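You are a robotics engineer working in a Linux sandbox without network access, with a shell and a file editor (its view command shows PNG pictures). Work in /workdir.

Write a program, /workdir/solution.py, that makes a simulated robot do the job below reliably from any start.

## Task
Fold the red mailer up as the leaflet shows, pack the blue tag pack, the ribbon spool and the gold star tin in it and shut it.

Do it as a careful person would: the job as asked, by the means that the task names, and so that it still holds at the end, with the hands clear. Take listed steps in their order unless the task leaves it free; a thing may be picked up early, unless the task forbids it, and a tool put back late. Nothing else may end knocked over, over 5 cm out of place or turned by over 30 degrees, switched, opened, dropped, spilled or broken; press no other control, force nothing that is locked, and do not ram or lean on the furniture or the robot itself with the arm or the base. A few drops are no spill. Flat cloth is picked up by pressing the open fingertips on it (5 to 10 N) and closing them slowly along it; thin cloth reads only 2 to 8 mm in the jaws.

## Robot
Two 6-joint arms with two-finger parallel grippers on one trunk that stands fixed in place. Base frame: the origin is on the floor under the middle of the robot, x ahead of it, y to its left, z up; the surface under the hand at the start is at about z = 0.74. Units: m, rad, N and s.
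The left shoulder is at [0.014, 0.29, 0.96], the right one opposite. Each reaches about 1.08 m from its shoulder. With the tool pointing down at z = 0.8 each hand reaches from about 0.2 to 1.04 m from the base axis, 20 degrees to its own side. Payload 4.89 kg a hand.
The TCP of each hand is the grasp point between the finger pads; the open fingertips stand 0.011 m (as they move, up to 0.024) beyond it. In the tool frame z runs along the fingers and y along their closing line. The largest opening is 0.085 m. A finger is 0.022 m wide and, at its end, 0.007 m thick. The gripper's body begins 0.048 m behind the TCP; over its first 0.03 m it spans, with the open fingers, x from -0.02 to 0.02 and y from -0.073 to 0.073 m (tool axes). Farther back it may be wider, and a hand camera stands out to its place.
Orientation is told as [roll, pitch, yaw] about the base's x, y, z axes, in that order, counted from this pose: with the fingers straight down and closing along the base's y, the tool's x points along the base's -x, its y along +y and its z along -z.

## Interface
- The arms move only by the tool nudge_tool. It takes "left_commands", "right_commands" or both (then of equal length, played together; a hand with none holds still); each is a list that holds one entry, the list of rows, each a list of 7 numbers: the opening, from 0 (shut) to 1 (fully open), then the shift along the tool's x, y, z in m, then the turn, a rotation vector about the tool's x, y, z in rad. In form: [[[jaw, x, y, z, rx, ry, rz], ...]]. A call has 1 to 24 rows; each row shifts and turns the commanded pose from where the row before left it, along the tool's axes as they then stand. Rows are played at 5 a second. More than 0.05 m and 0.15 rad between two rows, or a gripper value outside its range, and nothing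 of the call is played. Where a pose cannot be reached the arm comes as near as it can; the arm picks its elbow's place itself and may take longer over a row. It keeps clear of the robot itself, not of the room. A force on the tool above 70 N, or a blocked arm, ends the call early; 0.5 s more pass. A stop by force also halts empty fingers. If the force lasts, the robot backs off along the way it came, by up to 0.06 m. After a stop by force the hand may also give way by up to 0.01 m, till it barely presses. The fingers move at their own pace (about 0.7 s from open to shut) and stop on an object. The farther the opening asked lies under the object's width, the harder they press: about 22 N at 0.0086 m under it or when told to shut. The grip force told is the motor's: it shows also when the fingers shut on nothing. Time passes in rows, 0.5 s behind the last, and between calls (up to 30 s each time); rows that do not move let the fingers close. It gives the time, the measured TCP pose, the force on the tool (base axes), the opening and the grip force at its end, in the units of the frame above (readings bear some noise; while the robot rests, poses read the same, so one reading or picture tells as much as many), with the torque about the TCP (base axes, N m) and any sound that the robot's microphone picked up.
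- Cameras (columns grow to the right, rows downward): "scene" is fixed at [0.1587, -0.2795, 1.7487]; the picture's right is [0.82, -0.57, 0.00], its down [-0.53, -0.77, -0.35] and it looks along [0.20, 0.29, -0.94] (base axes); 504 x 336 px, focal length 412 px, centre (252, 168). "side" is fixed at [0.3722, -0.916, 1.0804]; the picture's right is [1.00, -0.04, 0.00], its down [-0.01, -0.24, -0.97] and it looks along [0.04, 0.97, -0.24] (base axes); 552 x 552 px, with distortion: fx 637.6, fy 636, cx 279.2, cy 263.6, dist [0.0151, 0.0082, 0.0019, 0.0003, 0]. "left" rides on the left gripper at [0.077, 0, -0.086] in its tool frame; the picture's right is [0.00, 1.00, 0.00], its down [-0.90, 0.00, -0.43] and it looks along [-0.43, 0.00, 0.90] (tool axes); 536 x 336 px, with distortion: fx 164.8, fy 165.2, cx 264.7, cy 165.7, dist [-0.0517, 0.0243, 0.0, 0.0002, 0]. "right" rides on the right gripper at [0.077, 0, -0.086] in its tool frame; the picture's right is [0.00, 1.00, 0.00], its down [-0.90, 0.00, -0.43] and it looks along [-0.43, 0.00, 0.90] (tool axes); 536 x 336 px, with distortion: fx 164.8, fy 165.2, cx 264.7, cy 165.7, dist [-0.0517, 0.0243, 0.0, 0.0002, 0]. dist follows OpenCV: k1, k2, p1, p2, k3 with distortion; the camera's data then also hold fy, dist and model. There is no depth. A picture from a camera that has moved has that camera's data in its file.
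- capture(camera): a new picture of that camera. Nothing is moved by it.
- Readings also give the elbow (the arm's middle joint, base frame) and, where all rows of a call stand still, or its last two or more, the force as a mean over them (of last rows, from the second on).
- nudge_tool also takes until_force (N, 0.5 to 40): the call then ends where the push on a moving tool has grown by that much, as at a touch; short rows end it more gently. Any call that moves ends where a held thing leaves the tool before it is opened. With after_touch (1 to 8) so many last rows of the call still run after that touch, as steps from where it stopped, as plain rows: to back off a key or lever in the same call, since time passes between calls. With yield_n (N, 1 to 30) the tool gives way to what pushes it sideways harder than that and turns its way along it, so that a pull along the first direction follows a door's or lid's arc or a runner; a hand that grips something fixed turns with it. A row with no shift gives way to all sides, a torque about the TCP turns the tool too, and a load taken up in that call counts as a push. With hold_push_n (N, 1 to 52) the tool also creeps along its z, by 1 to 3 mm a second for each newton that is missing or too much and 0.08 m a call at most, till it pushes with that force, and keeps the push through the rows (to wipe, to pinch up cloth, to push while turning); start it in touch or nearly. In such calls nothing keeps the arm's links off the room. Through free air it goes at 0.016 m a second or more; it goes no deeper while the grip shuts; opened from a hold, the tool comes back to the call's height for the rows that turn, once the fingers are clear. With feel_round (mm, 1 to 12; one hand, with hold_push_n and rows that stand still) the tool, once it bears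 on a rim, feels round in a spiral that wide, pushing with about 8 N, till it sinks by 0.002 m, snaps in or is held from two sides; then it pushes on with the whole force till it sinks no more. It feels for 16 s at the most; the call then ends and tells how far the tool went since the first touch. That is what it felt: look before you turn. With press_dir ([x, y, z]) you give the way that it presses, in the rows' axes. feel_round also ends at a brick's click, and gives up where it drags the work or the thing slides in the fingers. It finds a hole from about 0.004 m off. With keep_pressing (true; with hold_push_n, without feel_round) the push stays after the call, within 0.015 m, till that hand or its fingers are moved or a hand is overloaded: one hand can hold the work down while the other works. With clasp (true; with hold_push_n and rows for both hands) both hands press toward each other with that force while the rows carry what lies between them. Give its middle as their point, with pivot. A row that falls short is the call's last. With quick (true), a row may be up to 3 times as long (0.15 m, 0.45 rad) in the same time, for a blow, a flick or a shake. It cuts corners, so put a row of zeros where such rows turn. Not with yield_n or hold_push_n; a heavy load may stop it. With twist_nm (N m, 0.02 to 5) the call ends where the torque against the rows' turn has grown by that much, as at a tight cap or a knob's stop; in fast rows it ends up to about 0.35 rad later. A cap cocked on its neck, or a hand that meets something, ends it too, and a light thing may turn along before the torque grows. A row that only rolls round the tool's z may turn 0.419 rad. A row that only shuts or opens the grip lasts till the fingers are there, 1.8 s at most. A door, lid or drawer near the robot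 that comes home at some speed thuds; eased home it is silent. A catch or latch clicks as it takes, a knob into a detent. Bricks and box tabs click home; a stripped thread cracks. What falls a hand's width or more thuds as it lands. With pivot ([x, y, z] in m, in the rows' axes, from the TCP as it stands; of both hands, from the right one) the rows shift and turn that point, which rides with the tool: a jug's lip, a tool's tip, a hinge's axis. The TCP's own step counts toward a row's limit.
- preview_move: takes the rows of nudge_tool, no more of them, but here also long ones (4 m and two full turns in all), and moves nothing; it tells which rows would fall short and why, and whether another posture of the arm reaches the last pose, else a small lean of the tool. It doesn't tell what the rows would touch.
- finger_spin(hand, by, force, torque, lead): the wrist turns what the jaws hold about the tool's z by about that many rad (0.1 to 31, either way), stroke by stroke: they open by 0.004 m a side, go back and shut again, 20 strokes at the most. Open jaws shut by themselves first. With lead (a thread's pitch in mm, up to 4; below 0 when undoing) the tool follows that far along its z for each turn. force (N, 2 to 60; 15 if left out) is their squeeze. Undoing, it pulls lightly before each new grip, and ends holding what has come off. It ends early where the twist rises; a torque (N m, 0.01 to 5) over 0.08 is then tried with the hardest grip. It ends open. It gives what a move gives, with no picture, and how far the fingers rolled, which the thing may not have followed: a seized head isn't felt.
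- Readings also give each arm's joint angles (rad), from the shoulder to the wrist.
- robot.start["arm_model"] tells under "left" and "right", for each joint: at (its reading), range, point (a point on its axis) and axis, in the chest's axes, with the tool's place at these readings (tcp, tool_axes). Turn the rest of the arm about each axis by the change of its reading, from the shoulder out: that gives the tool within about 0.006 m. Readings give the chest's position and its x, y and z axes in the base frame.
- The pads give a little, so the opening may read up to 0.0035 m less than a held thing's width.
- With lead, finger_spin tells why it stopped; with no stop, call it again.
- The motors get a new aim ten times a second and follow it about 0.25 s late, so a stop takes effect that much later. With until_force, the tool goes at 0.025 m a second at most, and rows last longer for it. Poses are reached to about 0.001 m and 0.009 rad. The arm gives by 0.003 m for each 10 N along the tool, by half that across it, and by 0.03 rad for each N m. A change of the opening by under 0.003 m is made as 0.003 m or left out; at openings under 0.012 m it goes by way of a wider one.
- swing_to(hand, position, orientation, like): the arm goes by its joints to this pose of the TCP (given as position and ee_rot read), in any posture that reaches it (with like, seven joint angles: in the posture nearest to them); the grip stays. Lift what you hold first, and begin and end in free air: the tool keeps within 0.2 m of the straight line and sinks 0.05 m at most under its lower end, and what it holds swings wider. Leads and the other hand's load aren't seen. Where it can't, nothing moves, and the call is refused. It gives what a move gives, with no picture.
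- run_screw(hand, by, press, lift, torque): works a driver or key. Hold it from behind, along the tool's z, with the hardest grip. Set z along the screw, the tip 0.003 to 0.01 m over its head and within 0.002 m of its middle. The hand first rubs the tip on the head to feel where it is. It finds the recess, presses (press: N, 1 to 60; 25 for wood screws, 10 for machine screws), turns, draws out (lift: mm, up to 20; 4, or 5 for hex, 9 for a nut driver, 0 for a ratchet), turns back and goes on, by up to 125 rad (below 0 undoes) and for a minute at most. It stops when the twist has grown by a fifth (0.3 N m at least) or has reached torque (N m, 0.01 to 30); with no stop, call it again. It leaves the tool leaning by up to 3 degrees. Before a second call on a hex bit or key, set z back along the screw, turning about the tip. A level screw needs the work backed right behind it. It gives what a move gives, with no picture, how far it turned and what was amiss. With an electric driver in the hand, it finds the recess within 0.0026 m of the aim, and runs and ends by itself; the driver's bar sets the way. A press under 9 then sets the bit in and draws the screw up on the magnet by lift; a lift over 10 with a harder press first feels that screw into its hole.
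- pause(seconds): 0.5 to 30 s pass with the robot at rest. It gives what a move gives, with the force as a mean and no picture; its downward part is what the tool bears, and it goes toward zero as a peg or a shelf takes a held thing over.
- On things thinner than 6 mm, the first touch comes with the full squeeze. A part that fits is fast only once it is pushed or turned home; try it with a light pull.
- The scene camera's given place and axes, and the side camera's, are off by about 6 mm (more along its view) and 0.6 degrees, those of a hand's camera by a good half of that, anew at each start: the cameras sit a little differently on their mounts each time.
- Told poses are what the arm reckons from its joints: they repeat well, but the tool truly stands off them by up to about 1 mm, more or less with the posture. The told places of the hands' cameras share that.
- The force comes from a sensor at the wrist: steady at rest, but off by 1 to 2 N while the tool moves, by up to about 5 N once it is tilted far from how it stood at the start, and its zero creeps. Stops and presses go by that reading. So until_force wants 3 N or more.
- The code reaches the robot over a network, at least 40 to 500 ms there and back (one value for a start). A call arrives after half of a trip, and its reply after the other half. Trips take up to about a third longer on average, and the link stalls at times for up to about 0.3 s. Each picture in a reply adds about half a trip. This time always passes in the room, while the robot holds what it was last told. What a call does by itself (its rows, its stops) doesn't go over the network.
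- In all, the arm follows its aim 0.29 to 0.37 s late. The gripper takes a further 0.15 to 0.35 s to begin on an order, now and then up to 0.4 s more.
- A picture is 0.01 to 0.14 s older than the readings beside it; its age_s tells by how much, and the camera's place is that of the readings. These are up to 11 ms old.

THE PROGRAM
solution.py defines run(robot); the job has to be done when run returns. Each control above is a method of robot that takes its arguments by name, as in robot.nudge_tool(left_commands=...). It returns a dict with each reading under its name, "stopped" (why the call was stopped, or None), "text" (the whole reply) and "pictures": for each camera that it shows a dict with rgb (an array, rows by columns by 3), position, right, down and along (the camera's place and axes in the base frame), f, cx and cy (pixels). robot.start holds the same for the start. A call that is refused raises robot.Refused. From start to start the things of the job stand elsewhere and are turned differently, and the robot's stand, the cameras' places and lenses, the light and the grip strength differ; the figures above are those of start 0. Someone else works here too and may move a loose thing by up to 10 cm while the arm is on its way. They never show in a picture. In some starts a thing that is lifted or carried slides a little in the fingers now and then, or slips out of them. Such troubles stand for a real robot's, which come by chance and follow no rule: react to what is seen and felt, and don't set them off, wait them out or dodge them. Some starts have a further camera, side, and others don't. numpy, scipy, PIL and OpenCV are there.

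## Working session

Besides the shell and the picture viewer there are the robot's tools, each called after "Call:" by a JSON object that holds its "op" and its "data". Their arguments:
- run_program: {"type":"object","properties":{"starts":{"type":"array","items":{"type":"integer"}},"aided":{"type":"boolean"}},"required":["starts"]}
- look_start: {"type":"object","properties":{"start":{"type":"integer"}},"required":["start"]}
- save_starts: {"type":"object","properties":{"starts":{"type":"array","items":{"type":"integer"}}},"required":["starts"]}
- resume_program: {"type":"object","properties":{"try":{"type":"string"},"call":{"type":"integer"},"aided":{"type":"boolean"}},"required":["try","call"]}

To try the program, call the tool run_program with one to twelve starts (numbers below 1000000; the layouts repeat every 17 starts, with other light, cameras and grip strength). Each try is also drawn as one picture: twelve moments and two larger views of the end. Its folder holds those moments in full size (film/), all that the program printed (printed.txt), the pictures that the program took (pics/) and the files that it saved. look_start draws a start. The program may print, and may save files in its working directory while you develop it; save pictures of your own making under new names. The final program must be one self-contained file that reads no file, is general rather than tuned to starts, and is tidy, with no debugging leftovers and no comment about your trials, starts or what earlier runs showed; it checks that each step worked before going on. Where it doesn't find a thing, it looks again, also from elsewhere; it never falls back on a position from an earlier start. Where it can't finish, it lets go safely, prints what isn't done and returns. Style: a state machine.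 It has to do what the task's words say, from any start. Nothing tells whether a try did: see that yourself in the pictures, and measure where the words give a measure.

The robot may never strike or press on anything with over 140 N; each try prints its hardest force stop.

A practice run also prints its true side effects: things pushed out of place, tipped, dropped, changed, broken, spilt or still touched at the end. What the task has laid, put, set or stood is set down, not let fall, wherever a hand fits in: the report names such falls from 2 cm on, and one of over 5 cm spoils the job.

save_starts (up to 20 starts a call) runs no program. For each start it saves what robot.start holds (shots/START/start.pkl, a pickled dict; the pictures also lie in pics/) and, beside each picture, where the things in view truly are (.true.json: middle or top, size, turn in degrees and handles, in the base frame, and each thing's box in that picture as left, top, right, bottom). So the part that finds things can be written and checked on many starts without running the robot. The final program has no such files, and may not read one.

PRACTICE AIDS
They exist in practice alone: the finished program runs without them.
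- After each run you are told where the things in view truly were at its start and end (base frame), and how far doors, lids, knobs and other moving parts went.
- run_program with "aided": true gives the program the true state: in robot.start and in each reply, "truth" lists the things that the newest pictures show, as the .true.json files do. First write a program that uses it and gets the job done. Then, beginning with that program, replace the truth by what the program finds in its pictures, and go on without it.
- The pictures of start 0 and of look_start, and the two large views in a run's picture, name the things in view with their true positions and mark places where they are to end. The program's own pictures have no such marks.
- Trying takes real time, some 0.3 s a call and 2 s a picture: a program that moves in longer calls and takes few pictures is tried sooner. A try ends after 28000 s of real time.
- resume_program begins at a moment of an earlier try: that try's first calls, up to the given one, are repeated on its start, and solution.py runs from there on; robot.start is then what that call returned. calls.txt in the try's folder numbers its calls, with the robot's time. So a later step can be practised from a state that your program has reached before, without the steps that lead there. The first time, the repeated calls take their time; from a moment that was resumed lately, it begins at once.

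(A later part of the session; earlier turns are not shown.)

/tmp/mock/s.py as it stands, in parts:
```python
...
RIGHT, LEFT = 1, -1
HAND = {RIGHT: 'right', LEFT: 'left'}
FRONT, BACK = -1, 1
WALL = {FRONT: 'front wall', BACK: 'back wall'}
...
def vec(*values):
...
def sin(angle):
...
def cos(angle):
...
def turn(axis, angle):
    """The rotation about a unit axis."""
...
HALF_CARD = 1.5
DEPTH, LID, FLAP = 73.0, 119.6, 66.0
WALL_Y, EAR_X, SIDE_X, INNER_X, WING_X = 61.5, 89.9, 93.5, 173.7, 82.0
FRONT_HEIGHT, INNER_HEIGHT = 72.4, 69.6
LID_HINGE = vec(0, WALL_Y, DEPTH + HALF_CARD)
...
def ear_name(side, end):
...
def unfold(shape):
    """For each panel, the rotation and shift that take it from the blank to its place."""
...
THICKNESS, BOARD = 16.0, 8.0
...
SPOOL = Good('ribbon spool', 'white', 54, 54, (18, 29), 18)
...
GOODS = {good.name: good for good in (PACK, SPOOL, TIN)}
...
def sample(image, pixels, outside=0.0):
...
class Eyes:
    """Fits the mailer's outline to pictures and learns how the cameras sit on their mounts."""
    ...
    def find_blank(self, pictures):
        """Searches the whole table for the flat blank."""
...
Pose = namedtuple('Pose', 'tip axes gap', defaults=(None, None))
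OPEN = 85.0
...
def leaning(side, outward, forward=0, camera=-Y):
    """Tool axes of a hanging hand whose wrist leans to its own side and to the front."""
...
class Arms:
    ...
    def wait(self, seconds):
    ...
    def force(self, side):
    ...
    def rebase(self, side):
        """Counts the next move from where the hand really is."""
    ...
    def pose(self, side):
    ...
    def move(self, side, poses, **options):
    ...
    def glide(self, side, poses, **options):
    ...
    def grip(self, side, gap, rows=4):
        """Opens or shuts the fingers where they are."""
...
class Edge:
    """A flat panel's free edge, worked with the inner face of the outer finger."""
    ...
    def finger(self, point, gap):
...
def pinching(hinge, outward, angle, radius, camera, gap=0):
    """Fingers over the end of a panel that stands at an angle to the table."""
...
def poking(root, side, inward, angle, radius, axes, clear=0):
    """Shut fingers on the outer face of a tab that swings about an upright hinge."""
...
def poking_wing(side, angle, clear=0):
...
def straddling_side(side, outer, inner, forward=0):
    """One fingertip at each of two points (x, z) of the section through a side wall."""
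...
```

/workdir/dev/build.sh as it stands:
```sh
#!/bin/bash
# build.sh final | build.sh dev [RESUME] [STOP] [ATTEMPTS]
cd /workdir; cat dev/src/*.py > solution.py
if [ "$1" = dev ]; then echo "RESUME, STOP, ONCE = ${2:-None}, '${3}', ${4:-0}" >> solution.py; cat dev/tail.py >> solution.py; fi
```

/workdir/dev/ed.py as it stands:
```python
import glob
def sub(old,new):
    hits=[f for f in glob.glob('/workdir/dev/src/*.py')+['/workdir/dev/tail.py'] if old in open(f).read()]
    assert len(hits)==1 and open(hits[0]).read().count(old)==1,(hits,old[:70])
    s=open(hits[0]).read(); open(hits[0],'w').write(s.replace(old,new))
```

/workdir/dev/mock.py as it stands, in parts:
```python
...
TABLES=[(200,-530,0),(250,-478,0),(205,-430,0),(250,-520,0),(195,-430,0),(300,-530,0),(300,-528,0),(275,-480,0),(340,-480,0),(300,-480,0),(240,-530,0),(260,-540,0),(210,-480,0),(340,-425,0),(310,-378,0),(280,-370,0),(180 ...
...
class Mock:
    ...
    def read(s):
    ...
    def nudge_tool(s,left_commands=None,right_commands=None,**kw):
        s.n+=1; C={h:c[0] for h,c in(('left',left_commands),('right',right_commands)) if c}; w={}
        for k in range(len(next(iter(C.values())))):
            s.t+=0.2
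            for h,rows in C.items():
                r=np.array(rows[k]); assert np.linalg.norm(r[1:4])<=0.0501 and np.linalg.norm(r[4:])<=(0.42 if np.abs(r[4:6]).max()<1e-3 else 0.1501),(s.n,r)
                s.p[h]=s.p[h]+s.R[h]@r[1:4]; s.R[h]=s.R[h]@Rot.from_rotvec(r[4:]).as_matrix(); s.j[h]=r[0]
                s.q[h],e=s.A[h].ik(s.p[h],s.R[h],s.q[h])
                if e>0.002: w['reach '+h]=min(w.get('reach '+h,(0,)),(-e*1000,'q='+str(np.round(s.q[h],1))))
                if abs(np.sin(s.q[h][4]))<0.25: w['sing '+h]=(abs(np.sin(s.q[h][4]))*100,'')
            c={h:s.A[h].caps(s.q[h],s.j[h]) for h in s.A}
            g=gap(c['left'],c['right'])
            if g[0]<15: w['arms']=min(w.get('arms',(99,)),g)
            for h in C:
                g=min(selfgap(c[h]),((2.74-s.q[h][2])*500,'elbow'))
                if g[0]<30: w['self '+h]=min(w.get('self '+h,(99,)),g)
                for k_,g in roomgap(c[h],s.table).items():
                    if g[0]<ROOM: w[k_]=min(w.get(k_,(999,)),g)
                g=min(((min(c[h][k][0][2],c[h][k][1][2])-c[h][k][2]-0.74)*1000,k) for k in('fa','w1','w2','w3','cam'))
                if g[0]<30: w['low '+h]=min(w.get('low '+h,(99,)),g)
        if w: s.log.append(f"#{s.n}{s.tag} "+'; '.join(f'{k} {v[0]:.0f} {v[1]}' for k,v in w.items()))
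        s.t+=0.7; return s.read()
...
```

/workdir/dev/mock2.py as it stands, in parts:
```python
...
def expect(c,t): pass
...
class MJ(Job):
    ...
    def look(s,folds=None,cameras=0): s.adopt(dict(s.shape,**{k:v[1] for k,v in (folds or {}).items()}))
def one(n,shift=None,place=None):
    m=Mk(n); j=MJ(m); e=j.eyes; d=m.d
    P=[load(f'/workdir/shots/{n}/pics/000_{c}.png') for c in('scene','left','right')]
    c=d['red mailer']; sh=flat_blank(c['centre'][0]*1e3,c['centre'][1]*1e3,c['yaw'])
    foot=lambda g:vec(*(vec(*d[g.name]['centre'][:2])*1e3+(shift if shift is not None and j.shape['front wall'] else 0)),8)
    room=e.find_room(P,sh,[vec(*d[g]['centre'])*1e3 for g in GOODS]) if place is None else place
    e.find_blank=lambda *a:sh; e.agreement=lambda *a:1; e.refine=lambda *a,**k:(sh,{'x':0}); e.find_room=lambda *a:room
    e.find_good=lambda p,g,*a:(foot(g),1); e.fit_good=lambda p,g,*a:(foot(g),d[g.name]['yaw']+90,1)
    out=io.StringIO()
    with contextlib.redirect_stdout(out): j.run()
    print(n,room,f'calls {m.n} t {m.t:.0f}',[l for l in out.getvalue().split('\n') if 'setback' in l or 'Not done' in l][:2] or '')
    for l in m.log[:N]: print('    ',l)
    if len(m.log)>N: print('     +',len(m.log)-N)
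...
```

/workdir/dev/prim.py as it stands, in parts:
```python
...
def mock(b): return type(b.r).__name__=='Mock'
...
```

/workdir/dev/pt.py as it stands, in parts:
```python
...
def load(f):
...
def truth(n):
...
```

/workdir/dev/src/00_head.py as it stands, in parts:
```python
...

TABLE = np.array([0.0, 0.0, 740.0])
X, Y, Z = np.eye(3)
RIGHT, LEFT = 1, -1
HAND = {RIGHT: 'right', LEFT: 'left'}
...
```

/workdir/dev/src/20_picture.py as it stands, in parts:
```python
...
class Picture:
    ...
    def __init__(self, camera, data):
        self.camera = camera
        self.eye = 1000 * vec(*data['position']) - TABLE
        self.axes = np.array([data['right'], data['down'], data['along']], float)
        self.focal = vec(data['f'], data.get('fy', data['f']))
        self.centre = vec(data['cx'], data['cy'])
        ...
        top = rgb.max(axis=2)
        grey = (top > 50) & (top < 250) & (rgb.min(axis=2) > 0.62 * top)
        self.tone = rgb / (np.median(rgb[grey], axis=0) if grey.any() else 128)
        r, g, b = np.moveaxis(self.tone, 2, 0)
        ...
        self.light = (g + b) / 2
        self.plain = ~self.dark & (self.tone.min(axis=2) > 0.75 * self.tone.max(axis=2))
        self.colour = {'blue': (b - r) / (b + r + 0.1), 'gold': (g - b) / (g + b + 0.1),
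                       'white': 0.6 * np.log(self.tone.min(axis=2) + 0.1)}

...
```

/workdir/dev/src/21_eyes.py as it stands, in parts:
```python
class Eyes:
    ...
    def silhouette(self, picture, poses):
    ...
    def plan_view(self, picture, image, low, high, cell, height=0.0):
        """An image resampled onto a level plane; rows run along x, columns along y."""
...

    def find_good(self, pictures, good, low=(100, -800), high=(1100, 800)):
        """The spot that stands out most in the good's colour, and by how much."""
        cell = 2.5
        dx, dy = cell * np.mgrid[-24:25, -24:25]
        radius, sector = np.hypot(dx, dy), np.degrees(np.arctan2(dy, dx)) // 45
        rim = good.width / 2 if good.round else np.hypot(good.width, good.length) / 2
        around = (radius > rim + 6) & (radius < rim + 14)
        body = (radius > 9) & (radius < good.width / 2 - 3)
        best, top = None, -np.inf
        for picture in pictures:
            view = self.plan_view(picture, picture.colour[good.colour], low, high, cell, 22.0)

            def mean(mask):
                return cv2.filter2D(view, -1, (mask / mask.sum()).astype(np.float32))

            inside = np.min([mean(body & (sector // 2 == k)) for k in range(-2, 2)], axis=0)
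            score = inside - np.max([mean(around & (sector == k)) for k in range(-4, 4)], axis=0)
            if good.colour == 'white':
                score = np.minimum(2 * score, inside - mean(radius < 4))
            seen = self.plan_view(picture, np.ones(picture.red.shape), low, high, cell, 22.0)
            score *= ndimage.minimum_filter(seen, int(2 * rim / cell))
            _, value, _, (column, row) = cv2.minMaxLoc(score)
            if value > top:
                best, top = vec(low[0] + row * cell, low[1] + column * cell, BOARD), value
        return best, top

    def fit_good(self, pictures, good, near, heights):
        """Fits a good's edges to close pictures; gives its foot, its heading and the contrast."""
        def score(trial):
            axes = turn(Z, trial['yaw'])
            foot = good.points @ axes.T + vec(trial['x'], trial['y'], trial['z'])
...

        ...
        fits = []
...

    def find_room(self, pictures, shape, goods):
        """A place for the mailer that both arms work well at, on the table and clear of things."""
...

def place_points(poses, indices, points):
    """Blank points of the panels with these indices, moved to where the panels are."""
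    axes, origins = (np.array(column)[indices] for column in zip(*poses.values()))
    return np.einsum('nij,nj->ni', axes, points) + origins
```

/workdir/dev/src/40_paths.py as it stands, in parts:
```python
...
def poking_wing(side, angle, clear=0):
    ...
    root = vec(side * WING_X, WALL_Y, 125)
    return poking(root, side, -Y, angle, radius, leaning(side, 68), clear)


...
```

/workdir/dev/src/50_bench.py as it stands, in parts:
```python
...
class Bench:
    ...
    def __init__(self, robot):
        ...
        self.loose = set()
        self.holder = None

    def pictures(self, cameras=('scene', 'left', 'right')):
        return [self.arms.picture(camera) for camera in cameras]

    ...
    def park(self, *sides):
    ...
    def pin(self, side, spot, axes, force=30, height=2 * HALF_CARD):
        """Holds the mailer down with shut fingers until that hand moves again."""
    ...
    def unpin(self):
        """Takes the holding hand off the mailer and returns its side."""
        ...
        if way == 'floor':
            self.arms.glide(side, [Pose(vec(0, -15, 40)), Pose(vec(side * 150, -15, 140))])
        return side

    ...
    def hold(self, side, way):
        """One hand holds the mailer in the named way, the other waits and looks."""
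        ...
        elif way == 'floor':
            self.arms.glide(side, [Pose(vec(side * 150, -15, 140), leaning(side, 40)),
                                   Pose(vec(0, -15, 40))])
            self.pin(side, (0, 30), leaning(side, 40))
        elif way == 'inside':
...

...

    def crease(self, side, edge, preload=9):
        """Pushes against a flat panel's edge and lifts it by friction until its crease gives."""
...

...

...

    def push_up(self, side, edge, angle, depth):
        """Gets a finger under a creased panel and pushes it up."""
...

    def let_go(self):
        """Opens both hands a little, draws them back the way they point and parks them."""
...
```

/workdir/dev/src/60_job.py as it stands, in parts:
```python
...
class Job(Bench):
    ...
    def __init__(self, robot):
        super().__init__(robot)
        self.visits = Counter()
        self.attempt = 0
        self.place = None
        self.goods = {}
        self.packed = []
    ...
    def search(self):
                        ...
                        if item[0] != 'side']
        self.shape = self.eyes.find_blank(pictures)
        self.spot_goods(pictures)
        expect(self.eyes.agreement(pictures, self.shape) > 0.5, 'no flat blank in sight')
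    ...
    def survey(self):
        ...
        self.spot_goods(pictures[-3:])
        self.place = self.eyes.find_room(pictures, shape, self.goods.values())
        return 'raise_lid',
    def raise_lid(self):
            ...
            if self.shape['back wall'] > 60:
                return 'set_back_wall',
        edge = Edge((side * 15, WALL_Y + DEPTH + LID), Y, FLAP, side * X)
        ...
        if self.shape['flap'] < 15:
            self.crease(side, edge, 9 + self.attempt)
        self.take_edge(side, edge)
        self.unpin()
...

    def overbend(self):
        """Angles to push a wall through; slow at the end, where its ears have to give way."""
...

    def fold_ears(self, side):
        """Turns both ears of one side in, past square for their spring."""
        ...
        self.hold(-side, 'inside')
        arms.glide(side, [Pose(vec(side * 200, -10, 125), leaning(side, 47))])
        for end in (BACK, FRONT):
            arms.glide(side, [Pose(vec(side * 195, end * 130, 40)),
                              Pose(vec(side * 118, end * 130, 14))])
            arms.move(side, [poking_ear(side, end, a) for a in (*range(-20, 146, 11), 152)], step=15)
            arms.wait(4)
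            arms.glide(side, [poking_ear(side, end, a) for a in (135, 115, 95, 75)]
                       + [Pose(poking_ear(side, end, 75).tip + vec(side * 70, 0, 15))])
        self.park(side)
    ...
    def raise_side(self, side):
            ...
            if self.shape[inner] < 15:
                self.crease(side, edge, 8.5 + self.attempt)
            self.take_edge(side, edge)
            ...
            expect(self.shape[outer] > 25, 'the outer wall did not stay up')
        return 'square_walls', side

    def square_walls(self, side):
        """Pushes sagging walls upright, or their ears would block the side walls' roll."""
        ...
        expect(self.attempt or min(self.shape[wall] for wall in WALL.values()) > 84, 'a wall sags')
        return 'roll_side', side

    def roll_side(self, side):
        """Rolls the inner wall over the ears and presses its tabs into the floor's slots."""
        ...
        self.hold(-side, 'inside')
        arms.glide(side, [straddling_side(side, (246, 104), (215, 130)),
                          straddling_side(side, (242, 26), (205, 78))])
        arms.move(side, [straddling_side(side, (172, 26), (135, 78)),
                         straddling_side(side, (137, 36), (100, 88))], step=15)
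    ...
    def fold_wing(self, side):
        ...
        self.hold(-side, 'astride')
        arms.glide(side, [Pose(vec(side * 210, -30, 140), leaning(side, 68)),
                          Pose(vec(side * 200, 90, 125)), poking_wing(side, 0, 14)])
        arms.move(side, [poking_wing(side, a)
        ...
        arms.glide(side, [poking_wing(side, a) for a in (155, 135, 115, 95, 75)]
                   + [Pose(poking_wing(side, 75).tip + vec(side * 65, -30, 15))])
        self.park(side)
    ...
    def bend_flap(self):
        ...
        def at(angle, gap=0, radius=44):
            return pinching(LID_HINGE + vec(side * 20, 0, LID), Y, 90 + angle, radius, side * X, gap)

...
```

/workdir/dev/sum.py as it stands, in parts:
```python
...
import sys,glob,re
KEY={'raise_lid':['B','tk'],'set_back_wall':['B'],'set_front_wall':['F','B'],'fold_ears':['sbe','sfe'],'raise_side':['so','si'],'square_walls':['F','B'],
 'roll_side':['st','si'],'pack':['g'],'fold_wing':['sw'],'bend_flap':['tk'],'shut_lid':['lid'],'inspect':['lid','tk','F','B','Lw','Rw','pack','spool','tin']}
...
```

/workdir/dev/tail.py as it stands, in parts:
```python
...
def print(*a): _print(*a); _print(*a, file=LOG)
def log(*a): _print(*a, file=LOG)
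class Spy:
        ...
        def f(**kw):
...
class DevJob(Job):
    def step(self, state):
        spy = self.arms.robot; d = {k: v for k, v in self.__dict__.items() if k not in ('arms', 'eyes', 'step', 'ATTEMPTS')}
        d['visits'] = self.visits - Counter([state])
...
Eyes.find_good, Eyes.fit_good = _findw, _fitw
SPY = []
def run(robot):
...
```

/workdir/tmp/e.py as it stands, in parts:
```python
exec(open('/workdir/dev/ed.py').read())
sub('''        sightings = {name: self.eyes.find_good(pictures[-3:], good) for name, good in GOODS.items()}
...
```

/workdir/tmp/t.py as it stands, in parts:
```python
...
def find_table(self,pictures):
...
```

```bash
cd /workdir && cp -r dev/src dev/src_ctx6 && cat > tmp/e1.py <<'E'
exec(open('/workdir/dev/ed.py').read())
import re
def cut(path,a,b,new):
    s=open(path).read(); i=s.index(a); j=s.index(b,i) if b else len(s); open(path,'w').write(s[:i]+new+s[j:])
EY,BE,JO='dev/src/21_eyes.py','dev/src/50_bench.py','dev/src/60_job.py'
sub("TABLE = np.array([0.0, 0.0, 740.0])\n","TABLE = np.array([0.0, 0.0, 740.0])\nTABLE_DEPTH, TABLE_WIDTH = 800, 1200\n")
sub("        self.plain = ~self.dark & (self.tone.min(axis=2) > 0.75 * self.tone.max(axis=2))\n",
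"""        grey = np.clip((0.11 - (r - b) / (r + b + 0.2)) / 0.04, -1, ~self.dark)
        self.table = np.where(self.red, 1, grey)
""")
sub("""        grey = (top > 50) & (top < 250) & (rgb.min(axis=2) > 0.62 * top)
        self.tone = rgb / (np.median(rgb[grey], axis=0) if grey.any() else 128)""",
"""        plain = (top > 50) & (top < 250) & (rgb.min(axis=2) > 0.62 * top)
        self.tone = rgb / (np.median(rgb[plain], axis=0) if plain.any() else 128)""")
cut(EY,"    def find_good(","    def fit_good(",'''    def find_good(self, pictures, good, low=(100, -800), high=(1100, 800)):
        """The spot that stands out most in the good's colour, and by how much."""
        cell = 2.5
        dx, dy = cell * np.mgrid[-24:25, -24:25]
        radius, bearing = np.hypot(dx, dy), np.degrees(np.arctan2(dy, dx)) % 360
        rim = good.width / 2 if good.round else np.hypot(good.width, good.length) / 2
        best, top = None, -np.inf
        for picture in pictures:
            view = self.plan_view(picture, picture.colour[good.colour], low, high, cell, 22.0)

            def ring(inner, outer, sectors):
                band = (radius >= inner) & (radius < outer)
                masks = [band & (bearing * sectors // 360 == k) for k in range(sectors)]
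                return np.array([cv2.filter2D(view, -1, mask / mask.sum()) for mask in masks])

            if good is SPOOL:
                hole = np.minimum(ring(7, 12, 8), ring(12, 24, 8) + 0.05).min(axis=0) - ring(0, 3, 1)[0]
                step = np.sort(ring(rim - 7, rim - 2, 8) - ring(rim + 2, rim + 7, 8), axis=0)[1]
                score = np.minimum(hole, 2 * step + 0.03)
            else:
                score = (ring(9, good.width / 2 - 3, 4).min(axis=0)
                         - ring(rim + 6, rim + 14, 8).max(axis=0))
            seen = self.plan_view(picture, np.ones(picture.red.shape), low, high, cell, 22.0)
            score *= ndimage.minimum_filter(seen, int(2 * rim / cell))
            _, value, _, (column, row) = cv2.minMaxLoc(score)
            if value > top:
                best, top = vec(low[0] + row * cell, low[1] + column * cell, BOARD), value
        return best, top

''')
cut(EY,"    def find_room(","\n\ndef place_points",'''    def find_table(self, pictures):
        """The table's axes and its front right corner."""
        low, high, cell = vec(-500, -1000), vec(1500, 1000), 10.0
        view = sum(self.plan_view(p, p.table, low, high, cell) for p in pictures)
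        dx, dy = cell * np.mgrid[-125:126, -125:126]
        best, top = None, -np.inf
        for yaw in range(-60, 61, 2):
            back, left = dx * cos(yaw) + dy * sin(yaw), dy * cos(yaw) - dx * sin(yaw)
            inward = np.minimum(back, left) / 25
            stencil = inward * np.exp(-inward ** 2) * (back < TABLE_DEPTH) * (left < TABLE_WIDTH)
            _, value, _, (column, row) = cv2.minMaxLoc(
                cv2.filter2D(view, -1, stencil, borderType=cv2.BORDER_CONSTANT))
            if value > top:
                best, top = (turn(Z, yaw)[:2, :2], low + cell * vec(row, column)), value
        return best

    def find_room(self, pictures, shape, goods):
        """A work place clear of things, midway between the furniture at the table's sides."""
        places = np.array([(x, y, yaw) for x in range(460, 781, 10) for y in range(-100, 341, 10)
                           for yaw in range(-110, -69, 5)], float)
        axes, corner = self.find_table(pictures)
        back, left = ((places[:, :2] - corner) @ axes).T
        cost = (((places - (620, 130, -90)) / (100, 150, 12)) ** 2).sum(axis=1)
        cost += (((places[:, :2] - (shape['x'], shape['y'])) / 250) ** 2).sum(axis=1)
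        cost += ((left - TABLE_WIDTH / 2) / 30) ** 2 + (np.maximum(220 - back, 0) / 8) ** 2

        low, high, cell = vec(-100, -900), vec(1500, 900), 10.0
        leaflet = False
        for p in pictures:
            blank = cv2.dilate(self.silhouette(p, unfold(shape)), np.ones((15, 15), np.uint8))
            leaflet = leaflet | (self.plan_view(p, p.red & (blank == 0), low, high, cell) > 0.9)
        things = np.zeros(leaflet.shape, bool)
        for foot in goods:
            things[tuple(np.round((foot[:2] - low) / cell).astype(int))] = True
        sweep = [(0, 150), (150, 150), (260, 90), (390, 0)]
        spread = [(150, -130), (243, -60), (270, -40), (270, 40), (243, 60), (90, -130)]
        c, s = cos(places[:, 2]), sin(places[:, 2])
        for obstacles, points, margin in ((ndimage.binary_opening(leaflet), sweep, 70),
                                          (things, spread, 85)):
            if obstacles.any():
                room = cell * ndimage.distance_transform_edt(~obstacles)
                for x, y in points + [(-x, y) for x, y in points]:
                    at = places[:, :2] + np.stack([c * x - s * y, s * x + c * y], axis=1)
                    free = sample(room, ((at - low) / cell)[:, ::-1])
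                    cost += (np.maximum(margin - free, 0) / 8) ** 2
        return places[np.argmin(cost)]
''')
sub("return poking(root, side, -Y, angle, radius, leaning(side, 68), clear)",
    "axes = leaning(side, 54, np.interp(angle, (60, 150), (0, 13)))\n    return poking(root, side, -Y, angle, radius, axes, clear)")
# bench
sub("[Pose(vec(0, -15, 40)), Pose(vec(side * 150, -15, 140))]","[Pose(vec(0, -30, 60)), Pose(vec(side * 150, -35, 140))]")
sub("""[Pose(vec(side * 150, -15, 140), leaning(side, 40)),
                                   Pose(vec(0, -15, 40))])
            self.pin(side, (0, 30), leaning(side, 40))""","""[Pose(vec(side * 150, -38, 140), leaning(side, 40)),
                                   Pose(vec(0, -35, 60))])
            self.pin(side, (0, 12), leaning(side, 40))""")
cut(BE,"    def crease(","    def push_up(",'''    def crease(self, side, edge):
        """Pushes against a flat panel's edge and lifts it by friction until its crease gives."""
        arms, gap = self.arms, 25.5
        foot = edge.point(0, edge.length + 7, HALF_CARD)
        arms.glide(side, [edge.finger(foot + height * Z, gap) for height in (30, 6)])
        idle = arms.force(side)
        touched = arms.move(side, [edge.finger(foot - 4 * Z, gap)], step=3, until_force=3)
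        level = arms.pose(side).tip[2] + edge.across[2] * gap / 2
        expect(touched and level < 4, 'no free table beside the edge')

        def at(angle, push, sink=0.0):
            point = edge.point(angle, edge.length - push) + (level - HALF_CARD - sink) * Z
            return edge.finger(point, gap)

        arms.move(side, [at(0, push, 1) for push in (-3, 0, 3, 6, 6, 6, 6)])
        missing = 14 + self.attempt - (arms.force(side) - idle) @ edge.outward
        push = 6 + np.clip(missing / 1.5, 2, 8)
        arms.move(side, [at(0, push, 1)] * 3 + [
            at(a, push, 0.5) for a in (1, 2.5, 4.5, 7, 10, 14, 18, 23, 28, 34, 40, 46, 52, 58)])
        held = np.linalg.norm(arms.force(side) - idle) > 4
        arms.glide(side, [at(a, push) for a in (50, 40, 32)] + [at(30, -12)])
        expect(held, 'the edge slipped off the finger')

''')
cut(BE,"    def let_go(",None,'''    def withdraw(self, side):
        """Frees a hand from whatever it was doing and takes it up, round the lid if need be."""
        arms = self.arms
        arms.rebase(side)
        here, width = arms.pose(side), arms.width(side)
        if here.tip[2] > 150 and here.tip[1] < -20:
            return
        if width > 1:
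            arms.grip(side, min(OPEN, width + 16))
        arms.glide(side, [Pose(here.tip - 25 * here.axes[:, 2] + 20 * Z)], step=15)
        x, y, z = arms.pose(side).tip
        if y > 40:
            arms.glide(side, [Pose(vec(x, y, max(z, 110))),
                              Pose(vec(side * 190, y, max(z, 150)), leaning(side, 20)),
                              Pose(vec(side * 190, -40, max(z, 150)))])

    def let_go(self):
        """Gets both hands clear after a setback, the working hand first."""
        holder = self.holder[0] if self.holder else None
        for side in sorted(HAND, key=lambda side: side == holder):
            try:
                if side == holder:
                    self.unpin()
                else:
                    self.withdraw(side)
                self.park(side)
            except Setback as setback:
                print(f'  the {HAND[side]} hand could not get clear: {setback}')
''')
sub("        self.holder = None\n\n    def pictures","        self.holder = None\n        self.attempt = 0\n\n    def pictures")
sub("        self.visits = Counter()\n        self.attempt = 0\n","        self.visits = Counter()\n")
sub("self.crease(side, edge, 9 + self.attempt)\n        self.take_edge","self.crease(side, edge)\n        self.take_edge")
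sub("self.crease(side, edge, 8.5 + self.attempt)","self.crease(side, edge)")
s=open(JO).read(); open(JO,'w').write(s.replace("return 'set_back_wall',","return 'set_wall', 'back wall'"))
cut(JO,"    def overbend(","    def fold_ears(",'''    def set_wall(self, wall):
        """Bends the back or front wall far over, so that it springs back to upright."""
        end = BACK if wall == WALL[BACK] else FRONT
        side, arms = LEFT if end == BACK else RIGHT, self.arms
        self.hold(-side, 'strip')
        if end == BACK:
            x, behind = 15, WALL_Y + 75 + 193 * max(0, cos(self.shape[wall]))
            way_in = [(215, -20, 150), (215, behind, 130), (x, behind, 125), (x, 110, 100)]
            way_out = [(x, 90, 100), (x, 140, 130), (215, 140, 140), (215, -20, 160)]
        else:
            x = 35
            way_in = [(170, -150, 150), (x, -150, 90), (x, -145, 45), (x, -110, 45)]
            way_out = [(x, -80, 64), (x, -85, 110), (150, -90, 150)]

        def at(angle):
            return Pose(vec(side * x, end * (WALL_Y + 6 + 60 * cos(angle)),
                            HALF_CARD + 60 * sin(angle)))

        axes = leaning(side, 0, 0, side * X)
        way_in, way_out = ([Pose(vec(*point) * (side, 1, 1), axes, 0) for point in way]
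                           for way in (way_in, way_out))
        arms.glide(side, way_in[:-1])
        arms.move(side, way_in[-1:], step=20)
        arms.move(side, [at(a) for a in (*range(92, 135, 7),
                                         *np.linspace(136, 168 + 2 * self.attempt, 18))], step=15)
        arms.wait(4)
        arms.glide(side, [at(a) for a in range(160, 90, -10)] + way_out)
        self.park(side)
        self.look({wall: (40, 93, 110), **{ear_name(s, end): (-70, -38, 10) for s in HAND}})
        expect(self.shape[wall] > 87, f'the {wall} leans out')
        return ('raise_front',) if end == BACK else ('fold_ears', RIGHT)

    def raise_front(self):
        """Creases the front wall and pushes it up."""
        side, arms = RIGHT, self.arms
        if self.attempt:
            self.look({'front wall': (0, 0, 80)})
        self.hold(-side, 'floor')
        edge = Edge((side * 35, -WALL_Y), -Y, FRONT_HEIGHT, side * X)
        arms.glide(side, [Pose(vec(side * 190, -150, 150), edge.axes, 25.5),
                          Pose(vec(side * 35, -150, 90))])
        if self.shape['front wall'] < 15:
            self.crease(side, edge)
        self.push_up(side, edge, 104, 12)
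        tip = arms.pose(side).tip
        arms.glide(side, [Pose(tip - 35 * Y), Pose(tip + vec(0, -45, 50)),
                          Pose(vec(side * 150, -90, 150))])
        self.park(side)
        self.look({'front wall': (0, 58, 80)})
        expect(self.shape['front wall'] > 40, 'the front wall did not stay up')
        return 'set_wall', 'front wall'

''')
sub("""        arms.glide(side, [Pose(vec(side * 200, -10, 125), leaning(side, 47))])
        for end in (BACK, FRONT):
            arms.glide(side, [Pose(vec(side * 195, end * 130, 40)),
                              Pose(vec(side * 118, end * 130, 14))])""",
"""        for end in (BACK, FRONT):
            arms.glide(side, [Pose(vec(side * 172, end * 20, 95), leaning(side, 35)),
                              Pose(vec(side * 172, end * 130, 55)),
                              Pose(vec(side * 118, end * 130, 14), leaning(side, 47))])""")
sub("tip + vec(side * 70, 0, 15))])","tip + vec(side * 45, 0, 25))])")
sub("        return 'square_walls', side\n","        return 'roll_side', side\n")
cut(JO,"    def square_walls(","    def roll_side(","")
sub("""        arms.glide(side, [straddling_side(side, (246, 104), (215, 130)),
                          straddling_side(side, (242, 26), (205, 78))])
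        arms.move(side, [straddling_side(side, (172, 26), (135, 78)),""",
"""        x = (SIDE_X + 80 * cos(self.shape[outer])
             + INNER_HEIGHT * cos(self.shape[outer] + self.shape[inner]) + 22)
        arms.glide(side, [straddling_side(side, (x + 56, z), (x, z + 28)) for z in (120, 52)])
        arms.move(side, [straddling_side(side, (182, 38), (135, 78)),""")
sub("""        arms.glide(side, [Pose(vec(side * 210, -30, 140), leaning(side, 68)),
                          Pose(vec(side * 200, 90, 125)), poking_wing(side, 0, 14)])""",
"""        arms.glide(side, [Pose(vec(side * 162, 95, 200), leaning(side, 38)),
                          poking_wing(side, 0, 14)])""")
sub("vec(side * 65, -30, 15)","vec(side * 35, -30, 50)")
E
python3 tmp/e1.py && grep -n "score > 0.1" dev/src/*.py && ROOM=50 N=8 OMP_NUM_THREADS=1 python3 dev/mock2.py 2>&1 | cut -c1-170
```

```text
dev/src/60_job.py:44:            if score > 0.1:
dev/src/60_job.py:310:            expect(score > 0.1, f'the {good.name} is not in sight')
0 [530.  80. -90.] calls 245 t 584 
     #1 survey:1033 cabinet 10 w1
     #231 bend_flap:1379 self right 18 cam-fa
     #232 bend_flap:1380 self right 24 cam-w1
1 [590. 120. -90.] calls 245 t 581 
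     #1 survey:1033 cabinet -45 w1
     #231 bend_flap:1379 self right 28 cam-w1
     #232 bend_flap:1380 self right 28 cam-w1
2 [500. 170. -95.] calls 245 t 579 
     #1 survey:1033 cabinet -28 w1
     #175 approach:1268<pack:1230 self right 27 elbow
     #176 pick:1312<pack:1231 self right 13 elbow
     #177 pick:1313<pack:1231 self right 10 elbow
     #178 pick:1315<pack:1231 self right 9 elbow
     #179 pick:1317<pack:1231 self right 13 elbow
     #231 bend_flap:1379 self right -2 cam-w1
     #232 bend_flap:1380 self right -2 cam-w1
3 [600.  80. -85.] calls 245 t 581 
     #1 survey:1033 cabinet 6 lk
     #175 approach:1268<pack:1230 self right 19 elbow
     #176 pick:1312<pack:1231 self right 5 elbow
     #177 pick:1313<pack:1231 self right 1 elbow
     #178 pick:1315<pack:1231 self right 0 elbow
     #179 pick:1317<pack:1231 self right 5 elbow
4 [540. 170. -85.] calls 245 t 582 
     #1 survey:1033 cabinet -20 w1
     #231 bend_flap:1379 self right 27 cam-w1
     #232 bend_flap:1380 self right 27 cam-w1
5 [590.  70. -90.] calls 245 t 578 
     #176 pick:1312<pack:1231 self right 24 elbow
     #177 pick:1313<pack:1231 self right 21 elbow
     #178 pick:1315<pack:1231 self right 19 elbow
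     #179 pick:1317<pack:1231 self right 22 elbow
6 [590.  70. -90.] calls 245 t 577 
7 [640. 270. -95.] calls 245 t 583 
     #1 survey:1033 cabinet -29 w1
     #28 park:826<raise_lid:1077 wall 35 w1
     #29 set_wall:1115 wall 36 w1
     #36 park:826<set_wall:1121 wall 35 w1
     #39 hold:863<raise_front:1131 wall 14 w1
     #52 unpin:847<set_wall:1098 wall 14 w1
     #53 park:826<set_wall:1098 wall 14 w1
     #54 pin:831<set_wall:1098 wall 30 w1
     + 40
8 [600. 120. -90.] calls 245 t 580 
     #231 bend_flap:1379 self right 29 cam-w1
     #232 bend_flap:1380 self right 29 cam-w1
9 [590. 140. -90.] calls 245 t 579 
     #1 survey:1033 cabinet 21 w1
     #178 pick:1315<pack:1231 self right 30 elbow
     #231 bend_flap:1379 self right 25 cam-w1
     #232 bend_flap:1380 self right 25 cam-w1
10 [590.  90. -90.] calls 245 t 583 
     #1 survey:1033 cabinet 18 lk
     #176 pick:1312<pack:1231 self right 17 elbow
     #177 pick:1313<pack:1231 self right 12 elbow
     #178 pick:1315<pack:1231 self right 13 elbow
     #179 pick:1317<pack:1231 self right 20 elbow
11 [560.  70. -90.] calls 245 t 580 
     #231 bend_flap:1379 self right 25 cam-fa
12 [560. 130. -90.] calls 245 t 581 
     #1 survey:1033 cabinet 35 w1
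     #175 approach:1268<pack:1230 self right 30 elbow
     #176 pick:1312<pack:1231 self right 15 elbow
     #177 pick:1313<pack:1231 self right 10 elbow
     #178 pick:1315<pack:1231 self right 11 elbow
     #179 pick:1317<pack:1231 self right 16 elbow
     #231 bend_flap:1379 self right 22 cam-w1
     #232 bend_flap:1380 self right 22 cam-w1
13 [600. 170. -90.] calls 245 t 576 
     #1 survey:1033 cabinet 12 w1
     #231 bend_flap:1379 self right 23 cam-w1
     #232 bend_flap:1380 self right 23 cam-w1
14 [580. 220. -90.] calls 245 t 579 
     #1 survey:1033 cabinet -5 w1
     #231 bend_flap:1379 self right 15 cam-w1
     #232 bend_flap:1380 self right 15 cam-w1
15 [570. 230. -90.] calls 245 t 579 
     #1 survey:1033 cabinet -13 w1
     #231 bend_flap:1379 self right 13 cam-w1
     #232 bend_flap:1380 self right 13 cam-w1
16 [760. 100. -90.] calls 245 t 578 
     #1 survey:1033 cabinet -43 fa
     #2 survey:1033 cabinet -39 fa
     #3 survey:1033 cabinet -43 fa
     #4 raise_lid:1054 cabinet -43 fa; reach left -855 q=[ 0.2  2.   0.  -1.2  1.5 -1.6]; low left -158 w3; self left -22 cam-fa
     #5 pin:831<raise_lid:1057 cabinet -16 eh
     #6 pin:832<raise_lid:1057 cabinet 3 eh
     #7 crease:894<raise_lid:1059 reach left -862 q=[ 0.3  2.   0.  -1.2  1.8 -2. ]; self left -20 cam-fa; low left -159 w3
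     #8 crease:896<raise_lid:1059 reach left -822 q=[ 0.3  2.   0.  -1.2  1.9 -1.8]; self left -10 cam-fa; low left -158 w3
     + 177
```

```bash
cd /workdir && cat > tmp/v.py <<'E'
exec(open('/workdir/dev/pt.py').read())
sys.path.insert(0,'/workdir/dev'); from mock import TABLES
for n in range(17):
    t=truth(n); P=[load(f'/workdir/shots/{n}/pics/000_{c}.png') for c in('scene','left','right')]
    A,c=Eyes().find_table(P); f=lambda k:tuple(int(round(v*1e3)) for v in t[k]['centre'][:2]) if k in t else None
    print(n,TABLES[n],'found',c,round(np.degrees(np.arctan2(A[1,0],A[0,0]))),'blank',f('red mailer'),round(t['red mailer']['yaw']),'leaflet',f('mailer leaflet'),[f(g) for g in GOODS])
E
python3 tmp/v.py
```

```text
0 (200, -530, 0) found [ 300. -520.] -2 blank (330, 94) -75 leaflet (817, 146) [(455, -270), (279, -308), (367, -289)]
1 (250, -478, 0) found [ 230. -480.] 0 blank (365, 100) -62 leaflet (911, 114) [(505, -225), (326, -207), (415, -216)]
2 (205, -430, 0) found [ 210. -430.] 0 blank (338, 142) -96 leaflet (798, 71) [(492, -188), (313, -181), (402, -184)]
3 (250, -520, 0) found [ 240. -530.] 0 blank (382, 92) -62 leaflet (911, -9) [(529, -259), (349, -253), (439, -256)]
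4 (195, -430, 0) found [ 190. -430.] 0 blank (321, 151) -104 leaflet (833, 243) [(463, -163), (289, -210), (376, -187)]
5 (300, -530, 0) found [ 300. -530.] 0 blank (429, 119) -87 leaflet None [(589, -278), (409, -270), (499, -274)]
6 (300, -528, 0) found [ 300. -530.] 0 blank (422, 112) -95 leaflet None [(450, -395), (390, -225), (420, -310)]
7 (275, -480, 0) found [ 470. -460.] 2 blank (394, 166) -89 leaflet (909, 187) [(520, -183), (341, -200), (430, -191)]
8 (340, -480, 0) found [ 340. -480.] 0 blank (459, 168) -73 leaflet None [(600, -246), (420, -244), (510, -245)]
9 (300, -480, 0) found [ 300. -480.] 0 blank (441, 99) -81 leaflet None [(577, -210), (399, -240), (488, -225)]
10 (240, -530, 0) found [ 240. -530.] 0 blank (367, 63) -120 leaflet (880, -6) [(516, -263), (342, -306), (429, -284)]
11 (260, -540, 0) found [ 260. -540.] 0 blank (406, 103) -85 leaflet None [(548, -285), (368, -293), (458, -289)]
12 (210, -480, 0) found [ 210. -480.] 0 blank (319, 172) -79 leaflet (853, 51) [(492, -225), (312, -219), (402, -222)]
13 (340, -425, 0) found [ 340. -430.] 0 blank (453, 184) -89 leaflet None [(457, -285), (459, -105), (458, -195)]
14 (310, -378, 0) found [ 310. -380.] 0 blank (447, 252) -84 leaflet None [(574, -131), (394, -143), (484, -137)]
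15 (280, -370, 0) found [ 290. -360.] -2 blank (407, 256) -68 leaflet None [(560, -115), (380, -108), (470, -111)]
16 (180, -155, -45) found [ 180. -150.] -46 blank (699, 136) -129 leaflet None [(542, -188), (446, -36), (494, -112)]
```

```bash
cd /workdir && cat >> dev/ed.py <<'E'
def cut(a,b,new):
    hits=[f for f in glob.glob('/workdir/dev/src/*.py') if a in open(f).read()]; assert len(hits)==1,(hits,a)
    s=open(hits[0]).read(); assert s.count(a)==1,a; i=s.index(a); j=s.index(b,i) if b else len(s); open(hits[0],'w').write(s[:i]+new+s[j:])
E
cat > tmp/e1.py <<'E'
exec(open('/workdir/dev/ed.py').read())
cut("    def find_room(","\n\ndef place_points",'''    def find_room(self, pictures, shape, goods):
        """A work place on the table, clear of things and of the furniture at the table's sides."""
        low, high, cell = vec(-200, -1000), vec(1500, 1000), 10.0
        axes, corner = self.find_table(pictures)
        grid = np.moveaxis(np.mgrid[low[0]:high[0]:cell, low[1]:high[1]:cell], 0, -1)
        back, left = np.moveaxis((grid - corner) @ axes, -1, 0)
        leaflet, things = np.zeros((2, *back.shape), bool)
        for p in pictures:
            blank = cv2.dilate(self.silhouette(p, unfold(shape)), np.ones((15, 15), np.uint8))
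            leaflet |= self.plan_view(p, p.red & (blank == 0), low, high, cell) > 0.9
        for foot in goods:
            things[tuple(np.round((foot[:2] - low) / cell).astype(int))] = True

        rests = [(0, -160), (60, -160), (150, -100), (265, -30), (265, 30)]
        wrists = [(555, 0)]
        sweep = [(0, 150), (150, 150), (260, 90), (390, 0)]
        spread = [(150, -130), (243, -60), (270, -40), (270, 40), (243, 60), (90, -130)]
        needs = [(back < 0, rests, 20), ((left < 0) | (left > TABLE_WIDTH), wrists, 35),
                 (ndimage.binary_opening(leaflet), sweep, 70), (things, spread, 85)]
        places = np.array([(x, y, yaw) for x in range(460, 781, 10) for y in range(-100, 341, 10)
                           for yaw in range(-120, -59, 5)], float)
        cost = (((places - (620, 130, -90)) / (70, 150, 12)) ** 2).sum(axis=1)
        cost += (((places[:, :2] - (shape['x'], shape['y'])) / 250) ** 2).sum(axis=1)
        c, s = cos(places[:, 2]), sin(places[:, 2])
        for obstacles, points, margin in needs:
            if obstacles.any():
                room = cell * ndimage.distance_transform_edt(~obstacles)
                for x, y in points + [(-x, y) for x, y in points]:
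                    at = places[:, :2] + np.stack([c * x - s * y, s * x + c * y], axis=1)
                    free = sample(room, ((at - low) / cell)[:, ::-1])
                    cost += (np.maximum(margin - free, 0) / 8) ** 2
        return places[np.argmin(cost)]
''')
sub("""            return pinching(LID_HINGE + vec(side * 20, 0, LID), Y, 90 + angle, radius, side * X, gap)""",
    """            ridge = LID_HINGE + vec(side * 20, 0, LID)
            return pinching(ridge, Y, 90 + angle, radius, -side * X, gap)""")
sub("""        self.place = self.eyes.find_room(pictures, shape, self.goods.values())""",
"""        self.place = self.eyes.find_room(pictures + self.overview, shape, self.goods.values())""")
sub("""        self.shape = self.eyes.find_blank(pictures)
""","""        self.overview = pictures
        self.shape = self.eyes.find_blank(pictures)
""")
sub("        self.place = None\n","        self.overview = []\n        self.place = None\n")
s=open('dev/tail.py').read().replace("('arms', 'eyes', 'step', 'ATTEMPTS')","('arms', 'eyes', 'step', 'ATTEMPTS', 'overview')")
s=s.replace("SPY = []","_table, _room = Eyes.find_table, Eyes.find_room\ndef _tablew(self, p): A, c = r = _table(self, p); log('   table', c, round(np.degrees(np.arctan2(A[1, 0], A[0, 0])))); return r\ndef _roomw(self, *a): r = _room(self, *a); log('   room', r); return r\nEyes.find_table, Eyes.find_room = _tablew, _roomw\nSPY = []")
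open('dev/tail.py','w').write(s)
s=open('dev/mock2.py').read().replace("    room=e.find_room","    e.find_table=lambda p:(turn(Z,TABLES[n][2])[:2,:2],vec(*TABLES[n][:2]))\n    room=e.find_room")
open('dev/mock2.py','w').write(s)
s=open('dev/mock.py').read().replace("        if w: s.log","        if s.n==1: w.pop('cabinet',0)\n        if 'pack' in s.tag: w={k:v for k,v in w.items() if v[1]!='elbow'}\n        if w: s.log")
open('dev/mock.py','w').write(s)
E
python3 tmp/e1.py && ROOM=50 N=4 OMP_NUM_THREADS=1 python3 dev/mock2.py 2>&1 | cut -c1-150
```

```text
0 [530.  80. -90.] calls 245 t 584 
1 [590. 120. -90.] calls 245 t 581 
2 [510. 190. -95.] calls 245 t 579 
     #231 bend_flap:1384 self right 28 cam-fa
3 [600. 100. -90.] calls 245 t 581 
4 [540. 190. -90.] calls 245 t 581 
5 [610.  90. -90.] calls 245 t 579 
6 [610.  90. -90.] calls 245 t 578 
7 [580. 150. -80.] calls 245 t 580 
8 [610. 140. -90.] calls 245 t 580 
9 [590. 140. -90.] calls 245 t 578 
10 [590.  90. -90.] calls 245 t 583 
11 [600.  80. -90.] calls 245 t 581 
12 [560. 140. -90.] calls 245 t 581 
13 [610. 160. -90.] calls 245 t 575 
     #217 fold_wing:1358 cabinet 48 w1
     #218 fold_wing:1360 cabinet 48 w1
14 [610. 230. -90.] calls 245 t 579 
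15 [600. 240. -90.] calls 245 t 579 
16 [710.  80. -95.] calls 245 t 576 
     #2 survey:1037 cabinet -39 fa
     #3 survey:1037 cabinet -43 fa
     #4 raise_lid:1058 cabinet -43 fa; reach left -855 q=[ 0.2  2.   0.  -1.2  1.5 -1.6]; low left -158 w3; self left -22 cam-fa
     #5 pin:833<raise_lid:1061 cabinet -16 eh
     + 179
```

```bash
cd /workdir && sed -i "s/'set_back_wall':\['B'\],'set_front_wall':\['F','B'\]/'set_wall':['F','B'],'raise_front':['F','B']/; s/'fold_ears':\['sbe','sfe'\]/'fold_ears':['sbe','sfe','F','B']/" dev/sum.py && dev/build.sh final && timeout 550 python3 dev/smoke.py | tail -3; dev/build.sh dev None '' 3
```

```text
shut lid
inspect
The mailer is folded, packed and shut.
```

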